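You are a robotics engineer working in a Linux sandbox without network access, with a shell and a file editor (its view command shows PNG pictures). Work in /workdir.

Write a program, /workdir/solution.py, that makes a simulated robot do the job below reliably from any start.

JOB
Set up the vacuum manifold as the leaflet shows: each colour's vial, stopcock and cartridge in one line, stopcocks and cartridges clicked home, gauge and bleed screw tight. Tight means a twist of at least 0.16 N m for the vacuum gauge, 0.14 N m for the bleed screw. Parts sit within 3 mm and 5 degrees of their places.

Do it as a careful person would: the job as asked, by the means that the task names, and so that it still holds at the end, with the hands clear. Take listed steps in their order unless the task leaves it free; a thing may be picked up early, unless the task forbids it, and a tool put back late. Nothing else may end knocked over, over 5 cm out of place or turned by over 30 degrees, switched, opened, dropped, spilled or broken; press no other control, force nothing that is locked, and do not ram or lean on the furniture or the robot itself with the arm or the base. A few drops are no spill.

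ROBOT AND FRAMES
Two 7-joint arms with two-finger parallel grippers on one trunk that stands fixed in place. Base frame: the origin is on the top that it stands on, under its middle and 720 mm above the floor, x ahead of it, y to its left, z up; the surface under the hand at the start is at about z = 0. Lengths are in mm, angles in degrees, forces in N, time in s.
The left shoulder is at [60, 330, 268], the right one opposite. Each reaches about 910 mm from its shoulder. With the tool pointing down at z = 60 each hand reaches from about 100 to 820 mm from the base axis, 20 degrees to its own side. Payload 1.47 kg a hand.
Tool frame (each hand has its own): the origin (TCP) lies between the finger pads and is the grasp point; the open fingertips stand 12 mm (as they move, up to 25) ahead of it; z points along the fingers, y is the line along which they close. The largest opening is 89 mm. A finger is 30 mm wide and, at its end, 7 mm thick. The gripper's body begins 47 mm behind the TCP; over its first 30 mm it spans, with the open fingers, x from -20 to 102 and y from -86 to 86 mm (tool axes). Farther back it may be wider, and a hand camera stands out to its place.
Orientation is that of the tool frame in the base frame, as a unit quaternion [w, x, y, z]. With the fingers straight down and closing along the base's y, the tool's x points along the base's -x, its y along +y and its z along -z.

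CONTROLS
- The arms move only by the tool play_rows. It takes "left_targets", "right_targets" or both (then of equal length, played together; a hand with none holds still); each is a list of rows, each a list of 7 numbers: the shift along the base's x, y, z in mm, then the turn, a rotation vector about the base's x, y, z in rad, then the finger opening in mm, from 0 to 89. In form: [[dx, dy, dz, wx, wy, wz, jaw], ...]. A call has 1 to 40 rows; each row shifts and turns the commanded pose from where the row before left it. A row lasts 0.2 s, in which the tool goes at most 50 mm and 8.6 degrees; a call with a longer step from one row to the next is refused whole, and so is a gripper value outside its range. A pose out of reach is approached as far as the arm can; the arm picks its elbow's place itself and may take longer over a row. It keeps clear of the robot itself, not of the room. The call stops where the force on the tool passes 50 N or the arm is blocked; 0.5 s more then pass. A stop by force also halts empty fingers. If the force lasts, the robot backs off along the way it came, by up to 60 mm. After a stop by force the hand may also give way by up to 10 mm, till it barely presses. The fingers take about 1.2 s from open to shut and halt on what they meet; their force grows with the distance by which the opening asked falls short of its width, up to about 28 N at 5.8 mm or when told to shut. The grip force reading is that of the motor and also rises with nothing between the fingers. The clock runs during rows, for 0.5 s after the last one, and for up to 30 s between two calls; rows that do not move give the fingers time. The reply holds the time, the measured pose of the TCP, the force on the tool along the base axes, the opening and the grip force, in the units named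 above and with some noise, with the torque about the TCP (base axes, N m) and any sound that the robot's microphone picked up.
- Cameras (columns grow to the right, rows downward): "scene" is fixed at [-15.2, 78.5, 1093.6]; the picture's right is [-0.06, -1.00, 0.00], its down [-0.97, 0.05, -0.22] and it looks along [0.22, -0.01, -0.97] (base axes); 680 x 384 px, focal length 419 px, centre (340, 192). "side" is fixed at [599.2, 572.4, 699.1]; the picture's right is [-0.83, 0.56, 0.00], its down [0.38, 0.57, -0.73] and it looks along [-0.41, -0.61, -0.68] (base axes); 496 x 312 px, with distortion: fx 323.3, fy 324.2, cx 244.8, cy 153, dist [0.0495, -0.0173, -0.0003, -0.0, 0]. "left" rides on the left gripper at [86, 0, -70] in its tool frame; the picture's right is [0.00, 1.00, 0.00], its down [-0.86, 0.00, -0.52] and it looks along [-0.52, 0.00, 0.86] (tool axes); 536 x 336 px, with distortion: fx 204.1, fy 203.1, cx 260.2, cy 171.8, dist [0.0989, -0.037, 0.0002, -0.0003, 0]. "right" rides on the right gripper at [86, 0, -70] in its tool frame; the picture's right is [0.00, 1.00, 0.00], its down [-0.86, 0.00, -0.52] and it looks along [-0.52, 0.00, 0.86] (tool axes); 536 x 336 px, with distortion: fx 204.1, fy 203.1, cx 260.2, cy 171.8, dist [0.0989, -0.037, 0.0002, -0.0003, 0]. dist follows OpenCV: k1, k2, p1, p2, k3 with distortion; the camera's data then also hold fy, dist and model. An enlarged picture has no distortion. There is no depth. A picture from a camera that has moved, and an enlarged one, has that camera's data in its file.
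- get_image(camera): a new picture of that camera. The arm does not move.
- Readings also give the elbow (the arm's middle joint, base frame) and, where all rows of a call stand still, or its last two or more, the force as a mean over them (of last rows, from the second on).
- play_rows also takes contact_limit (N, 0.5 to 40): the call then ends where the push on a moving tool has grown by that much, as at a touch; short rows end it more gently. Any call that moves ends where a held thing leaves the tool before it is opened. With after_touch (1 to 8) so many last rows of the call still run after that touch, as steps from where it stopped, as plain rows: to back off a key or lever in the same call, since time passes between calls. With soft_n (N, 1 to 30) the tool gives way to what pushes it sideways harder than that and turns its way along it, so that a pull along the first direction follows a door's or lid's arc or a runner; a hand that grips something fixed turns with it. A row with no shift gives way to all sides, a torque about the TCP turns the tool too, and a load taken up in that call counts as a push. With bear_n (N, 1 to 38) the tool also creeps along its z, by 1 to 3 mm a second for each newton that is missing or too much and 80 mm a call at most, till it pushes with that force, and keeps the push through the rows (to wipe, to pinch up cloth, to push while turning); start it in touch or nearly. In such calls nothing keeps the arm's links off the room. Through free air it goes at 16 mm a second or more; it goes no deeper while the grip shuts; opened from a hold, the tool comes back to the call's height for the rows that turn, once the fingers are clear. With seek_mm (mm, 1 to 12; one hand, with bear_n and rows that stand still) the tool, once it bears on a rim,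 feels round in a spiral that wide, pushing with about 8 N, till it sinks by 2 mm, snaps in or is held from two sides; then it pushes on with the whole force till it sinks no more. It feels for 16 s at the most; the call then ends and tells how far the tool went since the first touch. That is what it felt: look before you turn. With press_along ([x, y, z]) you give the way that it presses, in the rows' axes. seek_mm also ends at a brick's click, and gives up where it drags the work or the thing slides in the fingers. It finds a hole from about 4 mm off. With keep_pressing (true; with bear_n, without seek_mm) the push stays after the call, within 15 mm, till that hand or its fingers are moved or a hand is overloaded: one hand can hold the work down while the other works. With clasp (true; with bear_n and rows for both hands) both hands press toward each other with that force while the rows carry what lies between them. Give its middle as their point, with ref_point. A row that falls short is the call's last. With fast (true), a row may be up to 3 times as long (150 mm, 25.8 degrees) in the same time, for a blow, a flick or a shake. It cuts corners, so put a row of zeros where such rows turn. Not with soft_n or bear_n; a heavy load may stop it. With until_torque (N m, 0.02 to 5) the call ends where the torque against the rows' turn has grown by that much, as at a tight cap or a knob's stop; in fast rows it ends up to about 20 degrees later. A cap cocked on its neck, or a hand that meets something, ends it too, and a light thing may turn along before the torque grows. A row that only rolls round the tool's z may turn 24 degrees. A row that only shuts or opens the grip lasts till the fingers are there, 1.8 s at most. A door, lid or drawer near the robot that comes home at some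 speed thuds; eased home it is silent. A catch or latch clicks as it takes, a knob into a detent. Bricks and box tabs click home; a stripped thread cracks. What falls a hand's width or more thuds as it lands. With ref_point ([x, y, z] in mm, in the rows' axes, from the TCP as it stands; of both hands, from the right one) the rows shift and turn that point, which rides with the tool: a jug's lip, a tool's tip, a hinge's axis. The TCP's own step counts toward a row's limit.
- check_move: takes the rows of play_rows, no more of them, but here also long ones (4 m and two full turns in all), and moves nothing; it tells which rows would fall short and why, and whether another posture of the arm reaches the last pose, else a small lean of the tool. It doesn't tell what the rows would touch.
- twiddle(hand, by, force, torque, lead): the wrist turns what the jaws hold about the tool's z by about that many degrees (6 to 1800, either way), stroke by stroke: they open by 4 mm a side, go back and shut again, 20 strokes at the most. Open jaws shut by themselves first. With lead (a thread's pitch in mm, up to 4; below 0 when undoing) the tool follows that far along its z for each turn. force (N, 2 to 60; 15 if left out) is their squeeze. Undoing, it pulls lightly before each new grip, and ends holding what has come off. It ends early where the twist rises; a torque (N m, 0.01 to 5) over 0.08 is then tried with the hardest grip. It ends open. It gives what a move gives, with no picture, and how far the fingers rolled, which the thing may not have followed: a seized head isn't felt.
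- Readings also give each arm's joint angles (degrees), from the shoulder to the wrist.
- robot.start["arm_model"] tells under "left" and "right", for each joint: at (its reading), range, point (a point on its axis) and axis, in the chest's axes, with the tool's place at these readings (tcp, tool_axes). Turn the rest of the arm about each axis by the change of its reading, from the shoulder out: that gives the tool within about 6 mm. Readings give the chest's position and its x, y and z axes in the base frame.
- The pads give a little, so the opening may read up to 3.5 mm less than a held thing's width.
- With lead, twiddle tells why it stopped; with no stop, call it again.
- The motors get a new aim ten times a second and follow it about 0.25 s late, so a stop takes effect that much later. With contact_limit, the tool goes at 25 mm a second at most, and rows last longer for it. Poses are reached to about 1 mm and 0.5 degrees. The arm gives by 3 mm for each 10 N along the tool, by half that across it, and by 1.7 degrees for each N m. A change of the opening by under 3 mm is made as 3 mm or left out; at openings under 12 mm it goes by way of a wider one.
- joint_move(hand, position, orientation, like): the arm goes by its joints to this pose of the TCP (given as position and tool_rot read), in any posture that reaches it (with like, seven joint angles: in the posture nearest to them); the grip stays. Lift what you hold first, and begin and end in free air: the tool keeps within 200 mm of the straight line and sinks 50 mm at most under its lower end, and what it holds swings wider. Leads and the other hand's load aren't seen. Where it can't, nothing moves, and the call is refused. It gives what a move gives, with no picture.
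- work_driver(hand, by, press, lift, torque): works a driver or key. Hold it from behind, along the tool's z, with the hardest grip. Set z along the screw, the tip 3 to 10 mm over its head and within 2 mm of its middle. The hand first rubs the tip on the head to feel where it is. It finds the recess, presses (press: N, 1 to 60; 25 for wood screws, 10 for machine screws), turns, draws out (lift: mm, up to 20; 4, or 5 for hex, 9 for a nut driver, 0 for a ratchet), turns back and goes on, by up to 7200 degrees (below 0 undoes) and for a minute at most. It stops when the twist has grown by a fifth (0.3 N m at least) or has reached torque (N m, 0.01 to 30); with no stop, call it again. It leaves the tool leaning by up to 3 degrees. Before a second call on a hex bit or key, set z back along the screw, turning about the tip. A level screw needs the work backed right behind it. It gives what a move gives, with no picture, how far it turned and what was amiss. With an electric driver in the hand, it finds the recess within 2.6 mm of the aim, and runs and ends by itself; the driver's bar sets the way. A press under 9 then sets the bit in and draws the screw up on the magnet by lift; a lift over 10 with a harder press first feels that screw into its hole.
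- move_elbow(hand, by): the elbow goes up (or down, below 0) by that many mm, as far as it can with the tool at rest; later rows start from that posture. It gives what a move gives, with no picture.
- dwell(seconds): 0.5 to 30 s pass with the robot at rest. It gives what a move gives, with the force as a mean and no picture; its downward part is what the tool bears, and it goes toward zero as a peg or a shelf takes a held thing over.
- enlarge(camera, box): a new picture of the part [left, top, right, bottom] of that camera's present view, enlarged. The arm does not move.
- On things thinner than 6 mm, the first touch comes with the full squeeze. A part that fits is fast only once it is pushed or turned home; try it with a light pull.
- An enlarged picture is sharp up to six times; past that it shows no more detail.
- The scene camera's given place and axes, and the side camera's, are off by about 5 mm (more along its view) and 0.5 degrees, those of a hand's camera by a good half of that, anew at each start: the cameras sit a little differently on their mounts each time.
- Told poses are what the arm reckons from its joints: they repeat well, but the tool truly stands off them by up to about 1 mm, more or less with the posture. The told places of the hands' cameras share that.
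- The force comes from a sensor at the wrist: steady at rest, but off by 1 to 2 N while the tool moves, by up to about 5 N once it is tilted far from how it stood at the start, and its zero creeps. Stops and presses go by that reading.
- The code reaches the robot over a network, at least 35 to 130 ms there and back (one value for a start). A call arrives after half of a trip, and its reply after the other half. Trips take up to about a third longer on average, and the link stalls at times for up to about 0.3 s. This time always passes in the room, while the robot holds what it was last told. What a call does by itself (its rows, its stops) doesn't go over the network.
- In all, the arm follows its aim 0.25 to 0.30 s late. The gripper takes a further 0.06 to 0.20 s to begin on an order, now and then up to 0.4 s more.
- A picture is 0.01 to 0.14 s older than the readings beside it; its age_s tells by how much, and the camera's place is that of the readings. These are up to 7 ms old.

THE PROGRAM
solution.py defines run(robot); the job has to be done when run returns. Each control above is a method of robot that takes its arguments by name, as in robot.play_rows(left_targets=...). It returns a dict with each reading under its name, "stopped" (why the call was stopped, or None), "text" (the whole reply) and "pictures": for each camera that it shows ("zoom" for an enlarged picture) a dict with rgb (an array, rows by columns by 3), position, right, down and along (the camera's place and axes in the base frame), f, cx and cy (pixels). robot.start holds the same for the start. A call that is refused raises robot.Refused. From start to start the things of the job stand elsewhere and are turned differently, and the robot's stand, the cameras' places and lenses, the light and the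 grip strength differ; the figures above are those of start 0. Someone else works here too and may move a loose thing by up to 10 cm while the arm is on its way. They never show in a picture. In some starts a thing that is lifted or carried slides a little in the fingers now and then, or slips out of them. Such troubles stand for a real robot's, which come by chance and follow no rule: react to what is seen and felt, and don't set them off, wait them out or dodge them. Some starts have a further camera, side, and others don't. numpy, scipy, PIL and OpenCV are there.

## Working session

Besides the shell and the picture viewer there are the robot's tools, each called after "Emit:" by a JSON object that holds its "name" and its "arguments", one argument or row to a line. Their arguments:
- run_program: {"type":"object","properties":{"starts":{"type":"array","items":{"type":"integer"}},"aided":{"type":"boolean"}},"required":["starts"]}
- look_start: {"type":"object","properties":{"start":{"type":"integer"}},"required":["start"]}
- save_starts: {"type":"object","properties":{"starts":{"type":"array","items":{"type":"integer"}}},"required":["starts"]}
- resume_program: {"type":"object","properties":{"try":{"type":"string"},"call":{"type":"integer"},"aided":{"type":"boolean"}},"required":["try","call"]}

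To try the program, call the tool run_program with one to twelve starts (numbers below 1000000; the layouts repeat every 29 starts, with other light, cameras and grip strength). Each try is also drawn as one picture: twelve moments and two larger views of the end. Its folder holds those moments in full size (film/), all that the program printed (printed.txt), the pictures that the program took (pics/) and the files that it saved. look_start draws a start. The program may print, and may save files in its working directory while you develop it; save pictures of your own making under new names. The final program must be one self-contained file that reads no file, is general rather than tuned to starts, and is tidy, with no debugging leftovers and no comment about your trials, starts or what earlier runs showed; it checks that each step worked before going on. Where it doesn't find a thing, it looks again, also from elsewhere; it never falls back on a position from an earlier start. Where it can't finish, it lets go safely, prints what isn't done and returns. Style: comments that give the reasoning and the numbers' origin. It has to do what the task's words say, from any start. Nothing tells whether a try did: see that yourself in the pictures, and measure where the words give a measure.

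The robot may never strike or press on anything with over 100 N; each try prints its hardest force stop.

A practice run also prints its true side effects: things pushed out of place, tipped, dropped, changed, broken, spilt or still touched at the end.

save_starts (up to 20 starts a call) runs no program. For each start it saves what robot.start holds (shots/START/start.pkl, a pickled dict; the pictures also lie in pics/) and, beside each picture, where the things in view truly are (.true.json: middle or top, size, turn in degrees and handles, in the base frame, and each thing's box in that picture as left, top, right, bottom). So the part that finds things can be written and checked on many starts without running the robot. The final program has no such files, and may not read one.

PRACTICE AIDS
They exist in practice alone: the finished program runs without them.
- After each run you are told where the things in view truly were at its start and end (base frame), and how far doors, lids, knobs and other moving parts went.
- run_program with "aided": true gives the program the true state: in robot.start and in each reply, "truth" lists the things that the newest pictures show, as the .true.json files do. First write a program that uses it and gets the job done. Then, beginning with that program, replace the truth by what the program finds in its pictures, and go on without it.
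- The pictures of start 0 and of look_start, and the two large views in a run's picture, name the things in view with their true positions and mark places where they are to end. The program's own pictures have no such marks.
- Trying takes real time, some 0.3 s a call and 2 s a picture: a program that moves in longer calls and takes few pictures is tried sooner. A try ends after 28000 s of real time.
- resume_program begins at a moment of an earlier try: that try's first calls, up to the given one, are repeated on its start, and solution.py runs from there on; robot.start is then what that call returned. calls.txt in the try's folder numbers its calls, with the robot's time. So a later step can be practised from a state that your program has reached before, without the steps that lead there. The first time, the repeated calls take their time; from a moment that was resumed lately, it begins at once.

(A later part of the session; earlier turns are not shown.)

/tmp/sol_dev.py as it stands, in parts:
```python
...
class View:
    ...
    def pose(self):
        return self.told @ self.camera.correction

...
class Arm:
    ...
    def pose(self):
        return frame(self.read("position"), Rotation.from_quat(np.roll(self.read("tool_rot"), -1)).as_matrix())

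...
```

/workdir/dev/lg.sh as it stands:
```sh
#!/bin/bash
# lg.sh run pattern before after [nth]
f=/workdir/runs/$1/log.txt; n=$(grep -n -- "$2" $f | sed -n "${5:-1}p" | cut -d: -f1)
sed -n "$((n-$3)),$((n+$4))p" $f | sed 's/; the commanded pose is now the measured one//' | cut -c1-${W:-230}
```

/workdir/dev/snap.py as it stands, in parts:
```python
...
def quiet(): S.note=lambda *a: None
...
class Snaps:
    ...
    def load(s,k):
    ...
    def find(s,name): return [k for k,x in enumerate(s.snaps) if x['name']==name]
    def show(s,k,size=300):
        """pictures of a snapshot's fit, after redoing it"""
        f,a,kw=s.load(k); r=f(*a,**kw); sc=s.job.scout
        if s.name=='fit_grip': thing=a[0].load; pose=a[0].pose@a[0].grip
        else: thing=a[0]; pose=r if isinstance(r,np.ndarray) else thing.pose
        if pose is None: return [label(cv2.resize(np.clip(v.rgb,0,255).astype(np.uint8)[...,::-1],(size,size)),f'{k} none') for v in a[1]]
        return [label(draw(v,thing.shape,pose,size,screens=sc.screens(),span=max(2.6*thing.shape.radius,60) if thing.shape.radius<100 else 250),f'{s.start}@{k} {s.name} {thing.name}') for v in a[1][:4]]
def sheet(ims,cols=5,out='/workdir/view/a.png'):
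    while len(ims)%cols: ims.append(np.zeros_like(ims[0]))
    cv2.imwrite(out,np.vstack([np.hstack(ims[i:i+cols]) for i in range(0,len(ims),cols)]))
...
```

```bash
cd /workdir; for s in 90 92 102 104 109 111; do echo == $s; grep -n "manifold has moved" runs/021_start$s/log.txt | head; done; W=260 dev/lg.sh 021_start90 "manifold has moved" 12 6
```

```text
== 90
1023:SETBACK the manifold has moved
1109:SETBACK the manifold has moved
1123:SETBACK the manifold has moved
== 92
1023:SETBACK the manifold has moved
1039:SETBACK the manifold has moved
1110:SETBACK the manifold has moved
1124:SETBACK the manifold has moved
== 102
843:SETBACK the manifold has moved
854:SETBACK the manifold has moved
1007:SETBACK the manifold has moved
1079:SETBACK the manifold has moved
1093:SETBACK the manifold has moved
== 104
949:SETBACK the manifold has moved
== 109
298:SETBACK the manifold has moved
1056:SETBACK the manifold has moved
== 111
1031:SETBACK the manifold has moved
1146:SETBACK the manifold has moved
1160:SETBACK the manifold has moved
   . 1409.1 #781 r joint {'dq': 5.1} [311.9, -31.7, 299.7] F [0.1, 0.8, -0.7] gap 20.8 
   . 1410.1 #782 r joint {'dq': 2.2} [322.4, -18.1, 239.2] F [0.0, 0.5, -0.2] gap 20.8 
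   . 1411.0 #784 r play_  [322.3, -18.2, 239.2] F [0.0, 0.8, -0.2] gap 20.8 
@165 track
track manifold lid 0.28 [[328.6, -42.6, 86.0] z[0.0, 0.0, 1.0] x[0.0, -1.0, 0.0]] moved 3.3 pic #785 err [-0.4, -3.6, -0.0] tilt 0/0 yaw -90.0
@166 find_line
find_line manifold lid 0.07 [[468.0, 8.9, 86.0] z[0.0, 0.0, 1.0] x[0.49, 0.87, -0.0]]
   . 1417.0 #792 l joint {'dq': 2.5} [430.0, 146.0, 435.5] F [-0.7, 0.1, 1.2] gap 29.2 
   . 1420.2 #799 l joint {'dq': 2.0} [414.1, 216.1, 437.0] F [-0.3, 0.2, 0.8] gap 29.2 
   . 1423.6 #800 l joint {'dq': 1.0} [270.2, 145.2, 434.9] F [-0.6, 0.1, 1.0] gap 29.2 
@167 find_line
find_line manifold lid 0.76 [[328.8, -39.4, 86.0] z[0.0, -0.0, 1.0] x[0.0, -1.0, -0.0]]
SETBACK the manifold has moved
   . 1425.7 #807 r play_  [322.3, -18.2, 239.2] F [0.0, 0.8, -0.2] gap 20.8 
@168 seating took 0.0
SET yellow cartridge right [[322.8, -18.5, 212.4] z[-0.0, 0.001, -1.0] x[-0.0, 1.0, 0.0]] cost 0.0
   . 1427.8 #808 l joint {'dq': 0.9} [400.5, 404.2, 423.5] F [-1.1, 0.2, 0.8] gap 29.2 
   . 1429.7 #809 l joint {'dq': 0.5} [229.7, 710.2, 400.0] F [-0.7, 0.5, 1.2] gap 29.2 
   . 1434.2 #810 r joint {'dq': 1.0} [322.8, -18.7, 239.1] F [0.3, 0.7, -0.1] gap 20.8 
```

```bash
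cd /workdir; python dev/snap.py 021_start90:165 021_start92:$(grep -B3 "manifold has moved" runs/021_start92/log.txt | grep -c . >/dev/null; grep -n "^@.* track" runs/021_start92/log.txt | awk -F: '$1<1023{x=$2} END{print x}' | tr -d '@a-z ') 021_start109:$(grep -n "^@.* track" runs/021_start109/log.txt | awk -F: '$1<298{x=$2} END{print x}' | tr -d '@a-z ') 021_start104:$(grep -n "^@.* track" runs/021_start104/log.txt | awk -F: '$1<949{x=$2} END{print x}' | tr -d '@a-z '); grep -h "^track manifold lid\|^track tank\|^SET \|^TIGHTEN" runs/021_start{90,92,102}/log.txt | cut -c1-150 | awk '/^SET|^TIGHTEN/{n=$1" "$2" "$3; next} {print n, "|", $0}' | sed 's/z\[.*\]\] moved/moved/' | grep -v "SET manifold lid.*manifold lid 0" | cut -c1-150
```

```text
track manifold lid 0.28 [[328.6, -42.6, 86.0] z[0.0, 0.0, 1.0] x[0.0, -1.0, 0.0]] moved 3.3 pic #785 err [-0.4, -3.6, -0.0] tilt 0/0 yaw -90.0
track manifold lid 0.27 [[329.2, 209.6, 86.0] z[0.0, -0.0, 1.0] x[-0.0, -1.0, -0.0]] moved 0.26 pic #775 err [0.2, -0.4, 0.0] tilt 0/0 yaw -90.0
track tank 0.22 [[329.5, 108.2, 0.0] z[-0.0, 0.0, 1.0] x[0.01, -1.0, 0.0]] moved 1.67 pic #209 err [-0.5, -1.8, 0.0] tilt 0/0 yaw -90.0
track manifold lid 0.29 [[329.7, 209.6, 86.0] z[0.0, 0.0, 1.0] x[-0.0, -1.0, 0.0]] moved 1.07 pic #730 err [0.7, -0.4, 0.0] tilt 0/0 yaw -90.0
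SET yellow vial | track tank 0.97 [[330.1, -39.9, -0.0] moved 0.76 pic #66 err [0.1, 0.1, -0.0] tilt 0/0 yaw -90.0
SET blue vial | track tank 0.88 [[330.2, -40.3, -0.0] moved 0.4 pic #98 err [0.2, -0.3, -0.0] tilt 0/0 yaw -90.0
SET red vial | track tank 0.92 [[329.4, -39.7, -0.0] moved 0.95 pic #130 err [-0.6, 0.3, -0.0] tilt 0/0 yaw -90.0
SET green vial | track tank 0.93 [[329.7, -39.5, -0.0] moved 0.31 pic #164 err [-0.3, 0.5, -0.0] tilt 0/0 yaw -90.0
SET green vial | track manifold lid 0.79 [[345.3, 169.2, 0.0] moved 0.45 pic #189 err [0.3, 0.2, 0.0] tilt 0/0 yaw -8.0
SET manifold lid | track tank 0.7 [[329.5, -40.1, -0.0] moved 0.62 pic #199 err [-0.5, -0.1, -0.0] tilt 0/0 yaw -90.0
SET vacuum gauge | track manifold lid 0.72 [[330.0, -39.5, 86.0] moved 0.78 pic #231 err [0.0, 0.5, 0.0] tilt 0/0 yaw -90.0
TIGHTEN vacuum gauge | track manifold lid 0.69 [[329.9, -39.6, 86.0] moved 0.18 pic #253 err [-0.1, 0.4, -0.0] tilt 0/0 yaw -90.0
SET bleed screw | track manifold lid 0.64 [[328.9, -40.0, 86.0] moved 1.06 pic #279 err [-1.1, -0.0, -0.0] tilt 0/0 yaw -90.0
TIGHTEN bleed screw | track manifold lid 0.53 [[328.8, -39.7, 86.0] moved 0.32 pic #303 err [-1.2, 0.3, -0.0] tilt 0/0 yaw -90.0
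TIGHTEN bleed screw | track manifold lid 0.54 [[328.8, -39.8, 86.0] moved 0.07 pic #313 err [-1.2, 0.2, -0.0] tilt 0/0 yaw -90.0
SET green stopcock | track manifold lid 0.81 [[329.5, -40.6, 86.0] moved 1.13 pic #360 err [0.5, -0.6, 0.0] tilt 0/0 yaw -90.0
SET yellow stopcock | track manifold lid 0.73 [[328.3, -40.1, 86.0] moved 1.3 pic #438 err [-0.7, -0.1, -0.0] tilt 0/0 yaw -90.0
SET blue stopcock | track manifold lid 0.71 [[329.0, -40.6, 86.0] moved 0.84 pic #521 err [0.0, -0.6, -0.0] tilt 0/0 yaw -90.0
SET red stopcock | track manifold lid 0.63 [[329.2, -40.1, 86.0] moved 0.49 pic #576 err [0.2, -0.1, -0.0] tilt 0/0 yaw -90.0
SET green cartridge | track manifold lid 0.37 [[329.3, -38.8, 86.0] moved 1.31 pic #633 err [-0.7, 0.2, -0.0] tilt 0/0 yaw -90.0
SET red cartridge | track manifold lid 0.34 [[328.3, -40.1, 86.0] moved 1.61 pic #686 err [-0.7, -0.1, -0.0] tilt 0/0 yaw -90.0
SET blue cartridge | track manifold lid 0.34 [[328.5, -39.3, 86.0] moved 0.8 pic #735 err [-0.5, 0.7, -0.0] tilt 0/0 yaw -90.0
SET yellow cartridge | track manifold lid 0.28 [[328.6, -42.6, 86.0] moved 3.3 pic #785 err [-0.4, -3.6, -0.0] tilt 0/0 yaw -90.0
SET yellow cartridge | track manifold lid 0.31 [[328.3, -40.2, 86.0] moved 0.94 pic #813 err [-0.7, -1.2, -0.0] tilt 0/0 yaw -90.0
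SET yellow cartridge | track manifold lid 0.24 [[328.7, -40.2, 86.0] moved 0.43 pic #869 err [-0.3, -0.2, -0.0] tilt 0/0 yaw -90.0
SET yellow cartridge | track manifold lid 0.19 [[329.3, -45.8, 86.0] moved 6.81 pic #894 err [0.3, -5.8, -0.0] tilt 0/0 yaw -90.0
SET yellow cartridge | track manifold lid 0.54 [[328.0, -39.4, 86.0] moved 0.88 pic #958 err [-1.0, 0.6, 0.0] tilt 0/0 yaw -90.0
SET red vial | track tank 0.8 [[329.7, 209.6, 0.0] moved 0.69 pic #67 err [-0.3, -0.5, 0.0] tilt 0/0 yaw -90.0
SET green vial | track tank 0.83 [[329.8, 210.2, -0.0] moved 0.62 pic #99 err [-0.2, 0.2, -0.0] tilt 0/0 yaw -90.0
SET blue vial | track tank 0.87 [[329.7, 210.1, 0.0] moved 0.15 pic #129 err [-0.3, 0.1, 0.0] tilt 0/0 yaw -90.0
SET yellow vial | track tank 0.85 [[329.4, 210.0, 0.0] moved 0.34 pic #161 err [-0.6, 0.0, 0.0] tilt 0/0 yaw -90.0
SET yellow vial | track manifold lid 0.69 [[313.0, 406.5, 0.0] moved 0.8 pic #185 err [0.0, -0.5, 0.0] tilt 0/0 yaw 4.0
SET manifold lid | track tank 0.64 [[329.6, 210.0, -0.0] moved 0.27 pic #195 err [-0.4, 0.0, -0.0] tilt 0/0 yaw -90.0
SET vacuum gauge | track manifold lid 0.63 [[329.3, 210.4, 86.0] moved 0.53 pic #225 err [-0.7, -0.6, 0.0] tilt 0/0 yaw -90.0
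TIGHTEN vacuum gauge | track manifold lid 0.42 [[329.5, 209.8, 86.0] moved 0.68 pic #247 err [-0.5, 0.8, 0.0] tilt 0/0 yaw -90.0
TIGHTEN vacuum gauge | track manifold lid 0.43 [[329.8, 210.8, 86.0] moved 1.1 pic #257 err [-0.2, 0.8, 0.0] tilt 0/0 yaw -90.0
SET bleed screw | track manifold lid 0.71 [[330.5, 210.4, 86.0] moved 0.83 pic #293 err [0.5, 0.4, 0.0] tilt 0/0 yaw -90.0
TIGHTEN bleed screw | track manifold lid 0.52 [[330.3, 210.3, 86.0] moved 0.25 pic #316 err [0.3, -0.7, 0.0] tilt 0/0 yaw -90.0
TIGHTEN bleed screw | track manifold lid 0.52 [[330.2, 210.2, 86.0] moved 0.14 pic #326 err [0.2, 0.2, 0.0] tilt 0/0 yaw -90.0
SET red stopcock | track manifold lid 0.76 [[329.6, 210.2, 86.0] moved 0.53 pic #367 err [-0.4, 0.2, 0.0] tilt 0/0 yaw -90.0
SET yellow stopcock | track manifold lid 0.75 [[329.1, 210.6, 86.0] moved 0.68 pic #422 err [0.1, -0.3, 0.0] tilt 0/0 yaw -90.0
SET blue stopcock | track manifold lid 0.74 [[329.3, 210.5, 86.0] moved 0.22 pic #502 err [0.3, 0.5, 0.0] tilt 0/0 yaw -90.0
SET green stopcock | track manifold lid 0.65 [[329.1, 210.0, 86.0] moved 0.6 pic #577 err [0.1, -0.0, 0.0] tilt 0/0 yaw -90.0
SET blue cartridge | track manifold lid 0.42 [[329.3, 210.3, 86.0] moved 0.41 pic #630 err [0.3, 0.3, 0.0] tilt 0/0 yaw -90.0
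SET red cartridge | track manifold lid 0.69 [[328.9, 209.5, 86.0] moved 0.86 pic #679 err [-0.1, -0.5, 0.0] tilt 0/0 yaw -90.0
SET green cartridge | track manifold lid 0.39 [[329.5, 209.5, 86.0] moved 0.58 pic #727 err [0.5, -0.5, 0.0] tilt 0/0 yaw -90.0
SET yellow cartridge | track manifold lid 0.27 [[329.2, 209.6, 86.0] moved 0.26 pic #775 err [0.2, -0.4, 0.0] tilt 0/0 yaw -90.0
SET yellow cartridge | track manifold lid 0.25 [[329.0, 210.8, 86.0] moved 2.28 pic #802 err [-0.0, 0.8, 0.0] tilt 0/0 yaw -90.0
SET yellow cartridge | track manifold lid 0.23 [[329.1, 203.4, 86.0] moved 5.05 pic #879 err [0.1, -6.6, 0.0] tilt 0/0 yaw -90.0
SET yellow cartridge | track manifold lid 0.28 [[329.4, 209.3, 86.0] moved 0.85 pic #905 err [0.4, -0.7, 0.0] tilt 0/0 yaw -90.0
SET yellow cartridge | track manifold lid 0.59 [[329.1, 209.4, 86.0] moved 0.89 pic #971 err [0.1, -0.6, 0.0] tilt 0/0 yaw -90.0
SET yellow vial | track tank 0.93 [[329.3, 310.1, -0.0] moved 0.57 pic #68 err [-0.7, 0.1, -0.0] tilt 0/0 yaw -90.0
SET green vial | track tank 0.86 [[329.8, 310.5, -0.0] moved 0.63 pic #100 err [-0.2, 0.5, -0.0] tilt 0/0 yaw -90.0
SET red vial | track tank 0.8 [[329.4, 309.9, 0.0] moved 0.69 pic #131 err [-0.6, -0.1, 0.0] tilt 0/0 yaw -90.0
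SET blue vial | track tank 0.79 [[329.8, 311.0, 0.0] moved 1.11 pic #163 err [-0.2, 1.0, 0.0] tilt 0/0 yaw -90.0
SET blue vial | track manifold lid 0.72 [[132.9, 590.1, 0.0] moved 1.22 pic #187 err [-0.1, -0.9, 0.0] tilt 0/0 yaw -77.0
SET manifold lid | track tank 0.7 [[330.1, 310.4, 0.0] moved 0.6 pic #197 err [0.1, 0.4, 0.0] tilt 0/0 yaw -90.0
SET vacuum gauge | track manifold lid 0.5 [[329.8, 310.6, 86.0] moved 0.31 pic #233 err [-0.2, 0.6, 0.0] tilt 0/0 yaw -90.0
TIGHTEN vacuum gauge | track manifold lid 0.64 [[329.4, 309.3, 86.0] moved 1.4 pic #255 err [-0.6, -0.7, 0.0] tilt 0/0 yaw -90.0
SET bleed screw | track manifold lid 0.63 [[330.3, 310.7, 86.0] moved 1.69 pic #278 err [0.3, 0.7, 0.0] tilt 0/0 yaw -90.0
TIGHTEN bleed screw | track manifold lid 0.54 [[329.8, 310.9, 86.0] moved 0.5 pic #301 err [-0.2, 0.9, 0.0] tilt 0/0 yaw -90.0
TIGHTEN bleed screw | track manifold lid 0.53 [[329.7, 310.7, 86.0] moved 0.18 pic #311 err [-0.3, -0.3, 0.0] tilt 0/0 yaw -90.0
SET yellow stopcock | track manifold lid 0.81 [[329.9, 311.0, 86.0] moved 0.38 pic #351 err [-0.1, 1.0, 0.0] tilt 0/0 yaw -90.0
SET green stopcock | track manifold lid 0.73 [[329.7, 309.3, 86.0] moved 1.73 pic #403 err [0.7, -0.7, -0.0] tilt 0/0 yaw -90.0
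SET blue stopcock | track manifold lid 0.69 [[329.7, 309.1, 86.0] moved 0.19 pic #462 err [0.7, -0.9, 0.0] tilt 0/0 yaw -90.0
SET red stopcock | track manifold lid 0.61 [[329.6, 309.8, 86.0] moved 0.72 pic #547 err [0.6, 0.8, 0.0] tilt 0/0 yaw -90.0
SET blue cartridge | track manifold lid 0.52 [[329.1, 311.8, 86.0] moved 2.04 pic #600 err [-0.9, 0.8, 0.0] tilt 0/0 yaw -90.0
SET green cartridge | track manifold lid 0.26 [[329.6, 307.6, 86.0] moved 4.17 pic #652 err [-0.4, -3.4, -0.0] tilt 0/0 yaw -90.0
SET green cartridge | track manifold lid 0.26 [[329.5, 310.0, 86.0] moved 0.79 pic #680 err [-0.5, -1.0, 0.0] tilt 0/0 yaw -90.0
SET red cartridge | track manifold lid 0.64 [[329.2, 310.9, 86.0] moved 0.83 pic #734 err [-0.8, -0.1, 0.0] tilt 0/0 yaw -90.0
SET yellow cartridge | track manifold lid 0.24 [[329.2, 311.8, 86.0] moved 0.94 pic #807 err [-0.8, 0.8, 0.0] tilt 0/0 yaw -90.0
SET yellow cartridge | track manifold lid 0.4 [[329.1, 311.5, 86.0] moved 0.69 pic #833 err [-0.9, 0.5, 0.0] tilt 0/0 yaw -90.0
SET green cartridge | track manifold lid 0.25 [[329.3, 310.0, 86.0] moved 1.51 pic #880 err [-0.7, -1.0, 0.0] tilt 0/0 yaw -90.0
SET green cartridge | track manifold lid 0.22 [[328.9, 310.9, 86.0] moved 0.27 pic #906 err [-1.1, -0.1, 0.0] tilt 0/0 yaw -90.0
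SET green cartridge | track manifold lid 0.62 [[328.8, 311.5, 86.0] moved 0.89 pic #990 err [-1.2, 0.5, 0.0] tilt 0/0 yaw -90.0
```

View /workdir/view/a.png

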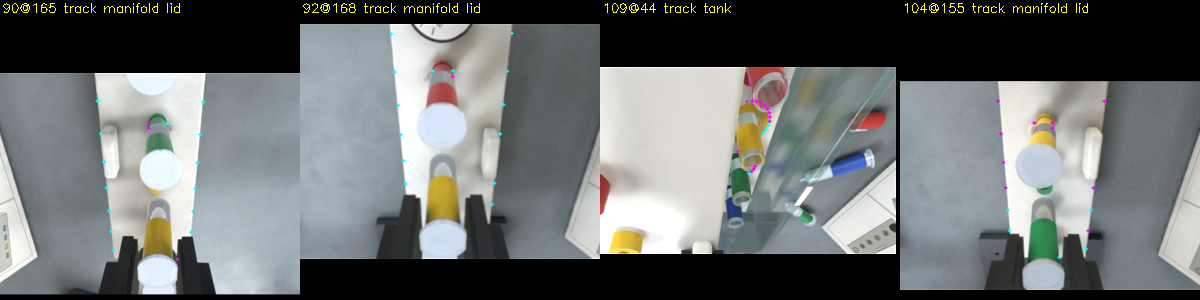

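```bash
cd /workdir; for k in gauge bleed stopcock cartridge; do echo == $k; for d in runs/02[01]_* runs/019* runs/018*; do grep -hE "^  (light|seek|firm) $k" $d/log.txt | tr -d '\n' | sed "s/ $k//g; s/  light/\n$(basename $d) light/g"; done | grep . | cut -c1-170 | head -${N:-26}; done
```

```text
== gauge
021_start102 light [-0.06, -0.64, 1.82]
021_start104 light [0.5, 0.59, 5.59]  seek [-0.44, 2.2, 2.49]
021_start109 light [0.61, 0.47, 1.96]
021_start110 light [-0.07, 1.0, 2.23]
021_start111 light [0.28, 1.14, 2.5]
021_start113 light [0.16, 0.15, 2.9]  seek [-0.65, 0.16, 1.61]
021_start113 light [0.64, 0.37, 1.93]  seek [0.18, 0.02, 1.16]
021_start114 light [0.61, -0.01, 1.7]
021_start115 light [-0.14, 0.34, 2.04]
021_start87 light [0.21, 0.45, 2.96]
021_start90 light [-0.31, 0.38, 2.28]
021_start92 light [0.0, 0.36, 3.02]
021_start99 light [-0.8, -0.21, 1.71]
018_start58 light [0.11, 0.48, 2.86]
018_start59 light [-0.1, 0.74, 2.17]
018_start60 light [0.22, -0.21, 2.11]
018_start62 light [0.41, 0.63, 1.78]
018_start64 light [-0.06, 0.6, 2.26]
018_start65 light [0.25, 0.74, 4.45]  seek [-2.3, 2.36, 6.02]
018_start65 light [0.56, 0.91, 7.61]  seek [-1.38, 1.57, 0.91]
018_start66 light [-0.14, 1.3, 3.03]
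018_start67 light [-0.05, 0.43, 2.73]
== bleed
021_start102 light [-0.31, -0.12, 5.11]
021_start104 light [0.9, -0.09, 5.75]
021_start109 light [-0.18, -0.06, 5.03]
021_start110 light [0.32, 0.05, 5.56]
021_start111 light [0.04, -0.28, 5.34]
021_start114 light [-0.71, -1.16, 6.7]
021_start115 light [-0.37, 0.29, 5.54]
021_start90 light [0.69, 0.28, 7.98]  seek [-1.56, 1.49, 6.78]
021_start92 light [0.24, -0.55, 4.6]
021_start99 light [-0.38, -0.54, 5.72]
018_start59 light [0.35, 0.05, 4.96]  seek [-0.82, -0.74, 4.86]
018_start60 light [0.06, -1.03, 5.74]  seek [-1.09, -1.98, 5.45]
018_start62 light [0.02, 0.63, 5.8]  seek [-0.61, 0.75, 5.1]
018_start64 light [0.31, -0.17, 5.23]  seek [-0.25, -0.95, 4.93]
018_start65 light [0.87, 0.61, 5.09]  seek [4.32, -0.58, 4.7]
018_start66 light [-0.58, 0.24, 5.42]  seek [-1.24, 0.45, 4.93]
018_start67 light [0.13, 0.04, 5.94]  seek [-0.64, 0.64, 5.45]
== stopcock
021_start102 light [-0.07, -0.23, 0.56]  firm [0.82, 0.31, -2.35]
021_start102 light [-0.57, 0.55, 0.45]  firm [-0.35, 0.68, -0.61]
021_start102 light [-0.31, 0.55, 0.51]  firm [0.08, 1.42, -0.65]
021_start102 light [0.73, 0.58, 0.63]  firm [1.05, 0.37, -4.16]
021_start104 light [-0.45, 0.6, 1.71]  firm [-1.18, 0.97, -1.03]
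021_start104 light [-0.5, 0.09, 1.17]  firm [-0.65, 1.02, -1.65]
021_start104 light [0.05, -0.39, 0.94]  firm [0.27, -0.56, -1.13]
021_start104 light [0.13, 0.98, 1.94]  firm [-0.99, 1.54, -1.03]
021_start109 light [0.26, 0.61, -0.24]  firm [0.02, 0.1, -1.33]
021_start109 light [-0.6, 0.02, 7.59]  seek [-1.3, 0.29, 2.59]  firm [-0.8, 2.4, 0.68]
021_start109 light [-0.24, 0.51, 2.15]  firm [-1.03, 0.45, 0.22]
021_start109 light [-0.85, 0.0, 1.53]  firm [-0.92, 0.2, -0.32]
021_start110 light [-0.12, -0.55, 0.07]  firm [-0.23, -0.56, -1.53]
021_start110 light [0.38, 0.4, 1.8]  firm [-0.64, -0.15, -5.11]
021_start110 light [0.83, -0.52, 7.85]  seek [-2.15, -0.96, 1.65]  firm [-2.49, 0.41, 0.11]
021_start111 light [0.75, 0.12, 1.19]  firm [0.41, -0.2, -2.36]
021_start111 light [0.08, -0.39, 0.28]  firm [1.03, -1.34, -0.79]
021_start111 light [0.21, -0.81, 1.07]  firm [-0.07, -0.09, -1.73]
021_start111 light [-0.32, 0.12, 1.07]  firm [0.5, -0.53, -1.13]
021_start115 light [0.65, 0.81, 7.91]  seek [-9.35, -1.17, 2.21]  firm [-5.49, 0.0, -1.4]  firm [-5.4, 0.09, -1.4]
021_start115 light [0.52, -0.65, -0.68]  firm [8.0, -2.77, -2.44]
021_start115 light [-0.84, 0.21, 1.52]  firm [-0.77, -0.11, -0.32]
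021_start115 light [0.01, 0.08, 0.5]  firm [-0.25, 0.84, -1.26]
021_start115 light [-0.52, -0.57, 1.68]  firm [9.06, 1.0, 0.12]
021_start90 light [0.24, -0.62, -0.27]  firm [0.46, 0.35, -1.45]
021_start90 light [0.36, 0.25, 0.18]  firm [0.61, 0.74, -3.39]
== cartridge
021_start102 light [0.99, -0.22, 4.57]  seek [2.06, 1.01, -0.92]
021_start102 light [0.73, -0.05, 3.66]  firm [6.18, 0.65, -2.33]
021_start102 light [0.14, 0.06, 4.89]  seek [1.53, -1.43, -0.72]
021_start102 light [0.25, -0.26, 4.31]  seek [0.32, 0.7, -1.29]
021_start104 light [0.2, 0.3, 7.25]  seek [-1.43, 2.63, 0.25]
021_start104 light [0.72, -0.19, 6.33]  seek [0.24, 1.85, 0.64]
021_start104 light [0.38, 0.02, 6.02]  seek [1.1, 0.97, 0.12]
021_start104 light [-0.51, -0.09, 5.93]  seek [2.91, 0.71, 0.62]
021_start109 light [1.48, 0.08, 5.88]  seek [1.84, -4.02, 0.98]  firm [4.51, -7.12, 0.39]  firm [4.84, -7.19, 0.39]
021_start109 light [0.85, 0.04, 4.68]  seek [1.89, 0.35, -1.13]
021_start109 light [0.42, 0.36, 7.73]  seek [-2.28, 3.56, 1.83]
021_start109 light [0.24, -0.27, 4.22]  seek [1.35, -2.28, -1.58]
021_start109 light [-0.3, 0.16, 7.97]  seek [-0.85, 1.7, 1.77]
021_start111 light [0.73, -0.0, 5.55]  seek [2.33, -0.0, -0.25]
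021_start111 light [-0.16, -0.79, 5.5]  seek [-0.55, 0.57, 0.02]
021_start111 light [0.74, 0.52, 5.82]  seek [2.75, 2.11, 0.71]
021_start115 light [0.84, -0.26, 6.36]  seek [2.77, -0.32, 0.95]
021_start115 light [0.26, 0.38, 4.5]  seek [2.08, 1.48, -2.0]
021_start115 light [0.46, 0.99, 3.13]  firm [3.87, 5.94, -3.55]
021_start115 light [0.12, 0.07, 3.74]  firm [3.18, 5.89, -2.94]
021_start90 light [0.18, -0.39, 4.62]  seek [-2.86, -0.5, -1.08]
021_start90 light [-0.04, 0.58, 4.8]  seek [-2.28, 3.46, -1.61]
021_start90 light [0.71, 0.63, 5.7]  seek [2.65, -0.22, 0.4]
021_start90 light [-0.43, 1.33, 8.47]  seek [-3.34, 0.24, 4.96]  firm [-3.11, 5.57, 4.3]  firm [-3.28, 5.49, 4.31]
021_start90 light [0.05, 0.21, 5.18]  seek [-3.14, 0.95, -0.42]
021_start92 light [0.37, 1.35, 6.13]  seek [-1.91, 0.41, 0.23]
```

```bash
cd /workdir; grep -h "seek_mm" runs/02[01]_*/log.txt runs/018*/log.txt| sed 's/.*gap//' | sed 's/[0-9.]\+/N/g' | sort | uniq -c | sort -rn | cut -c1-330 | head -20; grep -h "twidd" runs/021*/log.txt | sed 's/.*gap//' | sed 's/[0-9.]\+/N/g' | sort | uniq -c | cut -c1-300
```

```text
      6  N ['the left tool went since the first touch: [N, N, -N]', 'heard: snap', 'stopped in row N (left hand): it sank and bears again, or is held from two sides; the commanded pose is now the measured one']
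      5  N ['the right tool went since the first touch: [-N, N, -N]', 'heard: snap', 'stopped in row N (right hand): it sank and bears again, or is held from two sides; the commanded pose is now the measured one']
      5  N ['the left tool went since the first touch: [-N, N, -N]', 'stopped in row N (left hand): it sank and bears again, or is held from two sides; the commanded pose is now the measured one']
      4  N ['the right tool went since the first touch: [-N, -N, -N]', 'stopped in row N (right hand): it sank and bears again, or is held from two sides; the commanded pose is now the measured one']
      4  N ['the left tool went since the first touch: [N, -N, -N]', 'heard: snap', 'stopped in row N (left hand): it sank and bears again, or is held from two sides; the commanded pose is now the measured one']
      4  N ['the left tool went since the first touch: [-N, N, -N]', 'heard: snap', 'stopped in row N (left hand): it sank and bears again, or is held from two sides; the commanded pose is now the measured one']
      2  N ['the right tool went since the first touch: [N, N, -N]', 'heard: snap', 'stopped in row N (right hand): it sank and bears again, or is held from two sides; the commanded pose is now the measured one']
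      2  N ['the right tool went since the first touch: [-N, N, -N]', 'stopped in row N (right hand): it sank and bears again, or is held from two sides; the commanded pose is now the measured one']
      2  N ['the right tool went since the first touch: [-N, -N, -N]', 'heard: snap', 'stopped in row N (right hand): it sank and bears again, or is held from two sides; the commanded pose is now the measured one']
      2  N ['the left tool went since the first touch: [-N, -N, -N]', 'stopped in row N (left hand): it sank and bears again, or is held from two sides; the commanded pose is now the measured one']
      1  N ['the right tool went since the first touch: [N, -N, -N]']
      1  N ['the right tool went since the first touch: [N, -N, -N]', 'heard: snap', 'stopped in row N (right hand): it sank and bears again, or is held from two sides; the commanded pose is now the measured one']
      1  N ['the right tool went since the first touch: [-N, N, N]', 'stopped in row N (right hand): it sank and bears again, or is held from two sides; the commanded pose is now the measured one']
      1  N ['the right tool went since the first touch: [-N, N, -N]']
      1  N ['the right tool went since the first touch: [-N, -N, -N]']
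      1  N ['the left tool went since the first touch: [-N, N, N]', 'stopped in row N (left hand): it sank and bears again, or is held from two sides; the commanded pose is now the measured one']
      1  N ['the left tool went since the first touch: [-N, N, -N]']
      1  N ['the left tool went since the first touch: [-N, -N, -N]']
     18  N ['fingers rolled: N', 'strokes: N', 'stopped: the twist at the wrist rose to the torque asked for']
     10  N ['fingers rolled: N', 'strokes: N']
      1  N ['hardest press of base, trunk or arm so far: N N', 'stops so far: N', 'fingers rolled: N', 'strokes: N']
      2  N ['head pan, tilt: [-N, N]', 'fingers rolled: N', 'strokes: N', 'stopped: the twist at the wrist rose to the torque asked for']
      2  N ['head pan, tilt: [-N, N]', 'fingers rolled: N', 'strokes: N']
```

```bash
cd /workdir; grep -n "^PICK\|^SET\|^PASS\|^SETBACK\|^HOME\|^ASIDE\|^SLID\|^DROP\|lever\|^  light\|^  firm\|^  seek" runs/021_start115/log.txt | sed -n '/stopcock/,$p' | cut -c1-200 | head -60
```

```text
467:PICK red stopcock left pass cost 2.45 tool [[257.3, -297.6, 26.7] z[0.0, 0.0, -1.0] x[0.19, 0.98, -0.0]] w 18.1 32.1 grip [[0.0, -2.6, 20.2] z[1.0, 0.0, 0.0] x[-0.0, 0.94, 0.34]] pic #348 err [0.9
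482:PASS red stopcock left [[329.8, -75.3, 175.1] z[-0.0, -0.708, -0.706] x[-0.0, -0.71, 0.71]] cost 1.6 grip [[0.0, 0.0, 43.5] z[0.0, 0.0, -1.0] x[1.0, -0.0, 0.0]]
501:SET red stopcock right [[325.4, 174.1, 148.2] z[0.003, -0.0, -1.0] x[-1.0, 0.01, -0.0]] cost 2.7
513:  light stopcock [0.65, 0.81, 7.91]
515:  seek stopcock [-9.35, -1.17, 2.21]
518:  lever 0.92
520:  firm stopcock [-5.49, 0.0, -1.4]
522:  firm stopcock [-5.4, 0.09, -1.4]
526:SETBACK the red stopcock didn't go in
530:SET red stopcock right [[326.0, 174.3, 148.7] z[-0.029, -0.001, -1.0] x[-1.0, 0.01, 0.03]] cost 4.04
542:SLID red stopcock
545:ASIDE red stopcock right [[520.4, -275.3, 64.1] z[-0.0, -0.819, -0.574] x[0.0, 0.57, -0.82]]
562:PICK yellow stopcock right pass cost 2.25 tool [[450.9, -200.3, 26.7] z[0.0, -0.0, -1.0] x[0.97, 0.24, -0.0]] w 18.1 32.1 grip [[-0.0, -2.6, 20.2] z[-1.0, 0.0, 0.0] x[0.0, 0.94, 0.34]] pic #421 er
575:PASS yellow stopcock right [[329.8, -124.6, 175.0] z[-0.0, 0.704, -0.71] x[-0.01, -0.71, -0.7]] cost 0.81 grip [[0.0, 0.0, 45.5] z[0.0, 0.0, -1.0] x[1.0, -0.0, 0.0]]
593:SET yellow stopcock left [[323.6, 131.5, 149.0] z[0.002, 0.0, -1.0] x[-1.0, -0.0, -0.0]] cost 0.0
607:  light stopcock [0.52, -0.65, -0.68]
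611:  lever 49.22
615:  lever -30.11
619:  lever 50.93
622:  firm stopcock [8.0, -2.77, -2.44]
628:HOME yellow stopcock pic #476 err [-2.7, -3.3, 0.2] tilt 0/0 yaw -152.0
644:PICK blue stopcock right lay aside cost 8.47 tool [[436.6, -69.0, 26.5] z[-0.0, 0.0, -1.0] x[-0.99, -0.13, -0.0]] w 27.6 41.6 grip [[8.0, 14.2, 20.0] z[0.0, -1.0, -0.0] x[0.94, -0.0, 0.34]] pic #4
656:ASIDE blue stopcock right [[196.3, 187.6, 25.9] z[0.0, 0.0, -1.0] x[-0.71, -0.71, 0.0]]
704:PICK blue stopcock left pass cost 4.01 tool [[184.7, 187.0, 30.3] z[-0.243, 0.241, -0.94] x[-0.67, 0.66, 0.34]] w 18.1 32.1 grip [[-2.6, 2.6, 24.4] z[-0.94, -0.0, -0.342] x[-0.12, -0.94, 0.32]] pi
715:SETBACK the fingers didn't get the blue stopcock right
724:PICK blue stopcock right pass cost 3.72 tool [[129.0, 153.7, 29.0] z[0.066, 0.142, -0.988] x[0.91, -0.42, -0.0]] w 18.32 25.32 grip [[-0.0, -2.7, 23.2] z[1.0, -0.0, 0.0] x[-0.0, 0.98, 0.19]] pic #
740:PASS blue stopcock right [[327.6, -129.1, 177.6] z[-0.0, 0.708, -0.707] x[-0.0, 0.71, 0.71]] cost 0.58 grip [[0.0, 0.0, 43.5] z[0.0, 0.0, -1.0] x[1.0, -0.0, 0.0]]
758:SET blue stopcock left [[322.2, 46.7, 146.9] z[-0.001, 0.0, -1.0] x[-1.0, 0.0, 0.0]] cost 0.01
771:  light stopcock [-0.84, 0.21, 1.52]
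777:  lever -20.41
781:  lever -0.82
783:  firm stopcock [-0.77, -0.11, -0.32]
789:HOME blue stopcock pic #626 err [-0.4, -1.1, 0.2] tilt 0/0 yaw -89.0
801:PICK green stopcock right set in cost 0.25 tool [[389.7, -89.1, 49.7] z[-0.0, 0.0, -1.0] x[-0.04, -1.0, 0.0]] w 12.87 26.87 grip [[-0.0, -0.0, 40.7] z[0.0, 0.0, -1.0] x[1.0, -0.0, 0.0]] pic #632 e
813:SET green stopcock right [[321.7, 89.9, 144.8] z[0.0, -0.003, -1.0] x[-1.0, 0.0, -0.0]] cost 0.0
827:  light stopcock [0.01, 0.08, 0.5]
831:  lever -0.82
833:  firm stopcock [-0.25, 0.84, -1.26]
839:HOME green stopcock pic #663 err [0.6, 1.6, 0.2] tilt 0/0 yaw -92.0
848:PICK red stopcock right pass cost 2.25 tool [[481.0, -228.0, 26.7] z[-0.0, -0.0, -1.0] x[0.55, -0.83, -0.0]] w 18.1 32.1 grip [[0.0, -2.6, 20.2] z[1.0, -0.0, 0.0] x[-0.0, 0.94, 0.34]] pic #667 err
861:PASS red stopcock right [[330.5, -124.9, 175.0] z[-0.0, 0.706, -0.708] x[-0.01, 0.71, 0.71]] cost 1.6 grip [[0.0, 0.0, 43.5] z[0.0, 0.0, -1.0] x[1.0, -0.0, 0.0]]
879:SET red stopcock left [[323.3, 175.6, 147.3] z[-0.002, 0.0, -1.0] x[-1.0, 0.0, 0.0]] cost 2.7
892:  light stopcock [-0.52, -0.57, 1.68]
897:  lever 47.27
901:  lever -28.28
905:  lever -0.03
907:  firm stopcock [9.06, 1.0, 0.12]
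913:HOME red stopcock pic #719 err [-0.2, -0.6, 0.2] tilt 0/0 yaw -88.0
922:PICK red cartridge right pass cost 1.53 tool [[381.5, -298.5, 26.7] z[-0.0, 0.0, -1.0] x[0.98, 0.2, 0.0]] w 16.1 30.1 grip [[-36.5, 0.0, 19.5] z[0.999, 0.0, -0.047] x[0.0, -1.0, 0.0]] pic #723 err
934:PASS red cartridge right [[329.9, -112.4, 183.1] z[0.0, 0.692, -0.722] x[0.0, 0.72, 0.69]] cost 0.25 grip [[0.0, 0.0, 83.5] z[0.0, 0.0, -1.0] x[-0.0, -1.0, 0.0]]
951:SET red cartridge left [[322.3, 174.4, 208.0] z[-0.001, -0.0, -1.0] x[1.0, 0.0, -0.0]] cost 0.0
963:  light cartridge [0.84, -0.26, 6.36]
965:  seek cartridge [2.77, -0.32, 0.95]
968:HOME red cartridge pic #762 err [-0.3, 0.4, -0.3] tilt 0/1 yaw 179.0
976:PICK blue cartridge left pass cost 2.15 tool [[125.6, -24.0, 30.3] z[-0.132, 0.315, -0.94] x[0.36, -0.87, -0.34]] w 16.1 30.1 grip [[34.8, -0.0, 11.9] z[-0.955, 0.0, 0.297] x[0.0, 1.0, 0.0]] pic #
992:PASS blue cartridge left [[329.8, -181.8, 182.4] z[-0.0, -0.805, -0.593] x[-0.0, 0.59, -0.81]] cost 0.52 grip [[0.0, 0.0, 83.5] z[0.0, 0.0, -1.0] x[-0.0, -1.0, 0.0]]
1014:SET blue cartridge right [[323.5, 49.3, 208.6] z[0.003, -0.001, -1.0] x[0.97, -0.26, 0.0]] cost 0.25
1027:  light cartridge [0.26, 0.38, 4.5]
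1029:  seek cartridge [2.08, 1.48, -2.0]
1032:HOME blue cartridge pic #818 err [-0.4, -0.0, -0.3] tilt 0/2 yaw 166.0
```

```bash
cd /workdir; sed -n '575,628p' runs/021_start115/log.txt | sed 's/; the commanded pose is now the measured one//' | cut -c1-300
```

```text
PASS yellow stopcock right [[329.8, -124.6, 175.0] z[-0.0, 0.704, -0.71] x[-0.01, -0.71, -0.7]] cost 0.81 grip [[0.0, 0.0, 45.5] z[0.0, 0.0, -1.0] x[1.0, -0.0, 0.0]]
   . 940.0 #432 l play_  [230.1, 710.2, 400.1] F [-0.1, -0.5, -0.3] gap 26.8 
   . 941.4 #433 r joint {'dq': 4.2} [451.1, -200.1, 143.3] F [-0.8, 0.9, 0.4] gap 18.0 
   . 943.9 #434 r joint {'dq': 1.9} [329.5, -124.7, 174.5] F [-1.1, 1.2, 0.3] gap 18.0 
   . 946.2 #435 l joint {'dq': 0.2} [489.1, 333.4, 341.2] F [-0.2, -0.1, -0.5] gap 26.8 
   . 948.3 #436 l joint {'dq': 1.2} [332.2, -0.7, 270.7] F [-0.4, 0.0, -0.5] gap 26.8 
@97 fit_grip
fit_grip yellow stopcock 2 0.68 tip,top moved [[0.36, 0.24, -0.37], [0.37, 0.12, 0.71]] grip [[0.6, -2.4, 19.7] z[-1.0, 0.001, 0.031] x[0.01, 0.97, 0.25]] pic #438 err [-0.4, -0.7, -0.6] tilt 47/45 yaw -111.0
   . 950.3 #440 l play_  [332.2, -59.7, 208.0] F [-0.8, 0.1, -0.4] gap 26.8 
@98 fit_grip
fit_grip yellow stopcock 3 0.7 tip,top moved [[0.31, 0.03, -0.03], [0.31, 0.0, -0.19]] grip [[0.9, -2.4, 19.7] z[-1.0, -0.0, 0.025] x[0.01, 0.97, 0.24]] pic #441 err [-0.3, -0.9, -0.6] tilt 47/45 yaw -111.0
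   . 951.7 #443 l play_  [332.5, -60.3, 208.9] F [-0.6, 0.0, -0.5] gap 26.8 
   . 954.4 #444 l play_ {'contact_limit': 4} [332.8, -79.1, 191.0] F [-0.5, 0.2, -0.6] gap 26.8 
   . 955.6 #445 l play_  [332.8, -79.2, 190.9] F [-0.6, 0.4, -0.6] gap 13.2 
   . 956.9 #446 r play_  [329.9, -125.0, 174.6] F [-1.0, 1.5, 0.8] gap 32.0 
   . 958.4 #447 r play_  [330.1, -181.8, 231.5] F [-0.5, 1.3, 0.7] gap 32.0 
   . 961.5 #448 r joint {'dq': 1.3} [230.5, -710.2, 399.7] F [-0.8, 1.2, 0.3] gap 32.0 
@99 seating took 0.0
SET yellow stopcock left [[323.6, 131.5, 149.0] z[0.002, 0.0, -1.0] x[-1.0, -0.0, -0.0]] cost 0.0
   . 963.6 #449 l joint {'dq': 4.2} [405.6, -15.2, 213.9] F [-0.7, 0.4, -0.8] gap 13.2 
   . 972.5 #452 l play_  [317.6, 68.5, 179.2] F [-0.5, -0.6, -0.3] gap 13.2 
   . 975.9 #453 l play_  [323.1, 131.5, 175.4] F [-0.1, -0.7, -0.2] gap 13.2 
   . 976.9 #455 l play_  [322.9, 131.8, 176.0] F [-0.3, -0.4, -0.4] gap 12.8 
@100 track
track manifold lid 0.79 [[328.0, 109.7, 86.0] z[-0.0, 0.0, 1.0] x[0.0, -1.0, 0.0]] moved 1.33 pic #456 err [-1.0, 0.7, -0.0] tilt 0/0 yaw -90.0
@101 fit_grip
fit_grip yellow stopcock 1 0.69 tip,top moved [[0.29, 0.6, 0.19], [0.38, 0.52, 0.19]] grip [[0.9, 0.5, 45.2] z[0.002, -0.003, -1.0] x[0.92, 0.39, 0.0]] pic #457 err [-0.2, 1.1, -2.0] tilt 1/1 yaw -91.0
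   . 978.8 #458 l play_  [322.9, 130.4, 175.8] F [-0.3, -0.5, -0.3] gap 12.8 
   . 979.9 #459 l dwell {'seconds': 0.5} [322.9, 130.3, 175.8] F [-0.2, -0.6, -0.3] gap 12.8 
   . 982.2 #460 l play_ {'contact_limit': 4} [323.4, 130.7, 160.0] F [-0.2, -0.4, -0.1] gap 12.8 
   . 983.0 #461 l play_  [323.6, 130.6, 160.3] F [-0.2, -0.5, -0.1] gap 12.8 
   . 985.7 #462 l play_ {'bear_n': 5, 'soft_n': 2} [323.4, 130.2, 148.5] F [-0.2, -0.8, 3.6] gap 12.8 
  light stopcock [0.52, -0.65, -0.68]
   . 986.5 #463 l play_  [322.9, 130.7, 148.6] F [1.2, -1.9, 2.0] gap 12.8 
@102 fit_grip
fit_grip yellow stopcock 1 0.66 tip,top moved [[-10.1, 0.13, -1.34], [0.02, 0.19, 0.57]] grip [[-9.2, 0.6, 43.8] z[0.363, -0.001, -0.932] x[0.85, -0.41, 0.33]] pic #464 err [4.9, 0.8, -1.9] tilt 21/1 yaw -68.0
  lever 49.22
   . 989.0 #465 l play_  [322.2, 134.1, 149.2] F [-2.0, -12.3, 2.2] gap 13.2 
@103 fit_grip
fit_grip yellow stopcock 1 0.57 tip,top moved [[0.63, -0.18, 0.51], [0.4, -0.14, 0.42]] grip [[-8.6, 0.5, 44.4] z[0.355, 0.001, -0.935] x[0.93, 0.07, 0.35]] pic #466 err [3.5, -1.4, -1.8] tilt 21/6 yaw -120.0
  lever -30.11
   . 991.0 #467 l play_  [322.1, 132.8, 149.2] F [-0.2, -2.9, 4.6] gap 13.2 
@104 fit_grip
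fit_grip yellow stopcock 1 0.71 tip,top moved [[0.38, 0.29, 0.18], [-0.06, 0.4, 0.02]] grip [[-8.2, 0.7, 44.5] z[0.339, 0.005, -0.941] x[0.66, -0.71, 0.24]] pic #468 err [3.8, -1.2, -1.6] tilt 20/4 yaw -90.0
  lever 50.93
   . 993.5 #469 l play_  [322.7, 136.6, 149.4] F [-2.7, -11.0, 2.6] gap 13.2 
   . 996.1 #470 l play_ {'bear_n': 22, 'soft_n': 2} [323.3, 132.8, 146.1] F [-1.7, -0.5, 22.2] gap 12.4 ['heard: snap']
  firm stopcock [8.0, -2.77, -2.44]
   . 997.0 #471 l play_  [322.6, 132.9, 146.3] F [1.7, -5.5, 8.7] gap 12.4 
   . 997.8 #472 l play_  [322.6, 132.9, 146.3] F [2.7, -6.2, 6.1] gap 12.4 
   . 998.7 #473 l play_  [322.5, 132.9, 146.3] F [4.3, -5.3, 2.3] gap 12.4 
   . 1000.8 #474 l play_  [322.4, 132.9, 146.2] F [0.0, -0.3, -0.2] gap 26.4 
   . 1001.9 #475 l play_  [320.8, 134.8, 171.8] F [0.0, -0.4, -0.3] gap 26.4 
HOME yellow stopcock pic #476 err [-2.7, -3.3, 0.2] tilt 0/0 yaw -152.0
```

```bash
cd /workdir; python dev/snap.py 021_start115:101,102,103,104 >/dev/null; cp view/a.png view/b.png; python - <<'E'
import sys; sys.path.insert(0,'dev')
from snap import *
quiet()
ims=[]
for d in ('021_start115','021_start90','021_start92'):
    R=Snaps(d)
    ks=[k for k in R.find('fit_grip')]
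    for k in ks:
        f,a,kw=R.load(k)
        if a[0].load.kind=='stopcock' and len(a[1])==1 and a[0].pose[2,3]<156:
            ims+=R.show(k,260)
sheet(ims[:24],6)
E
```

```text
(no output)
```

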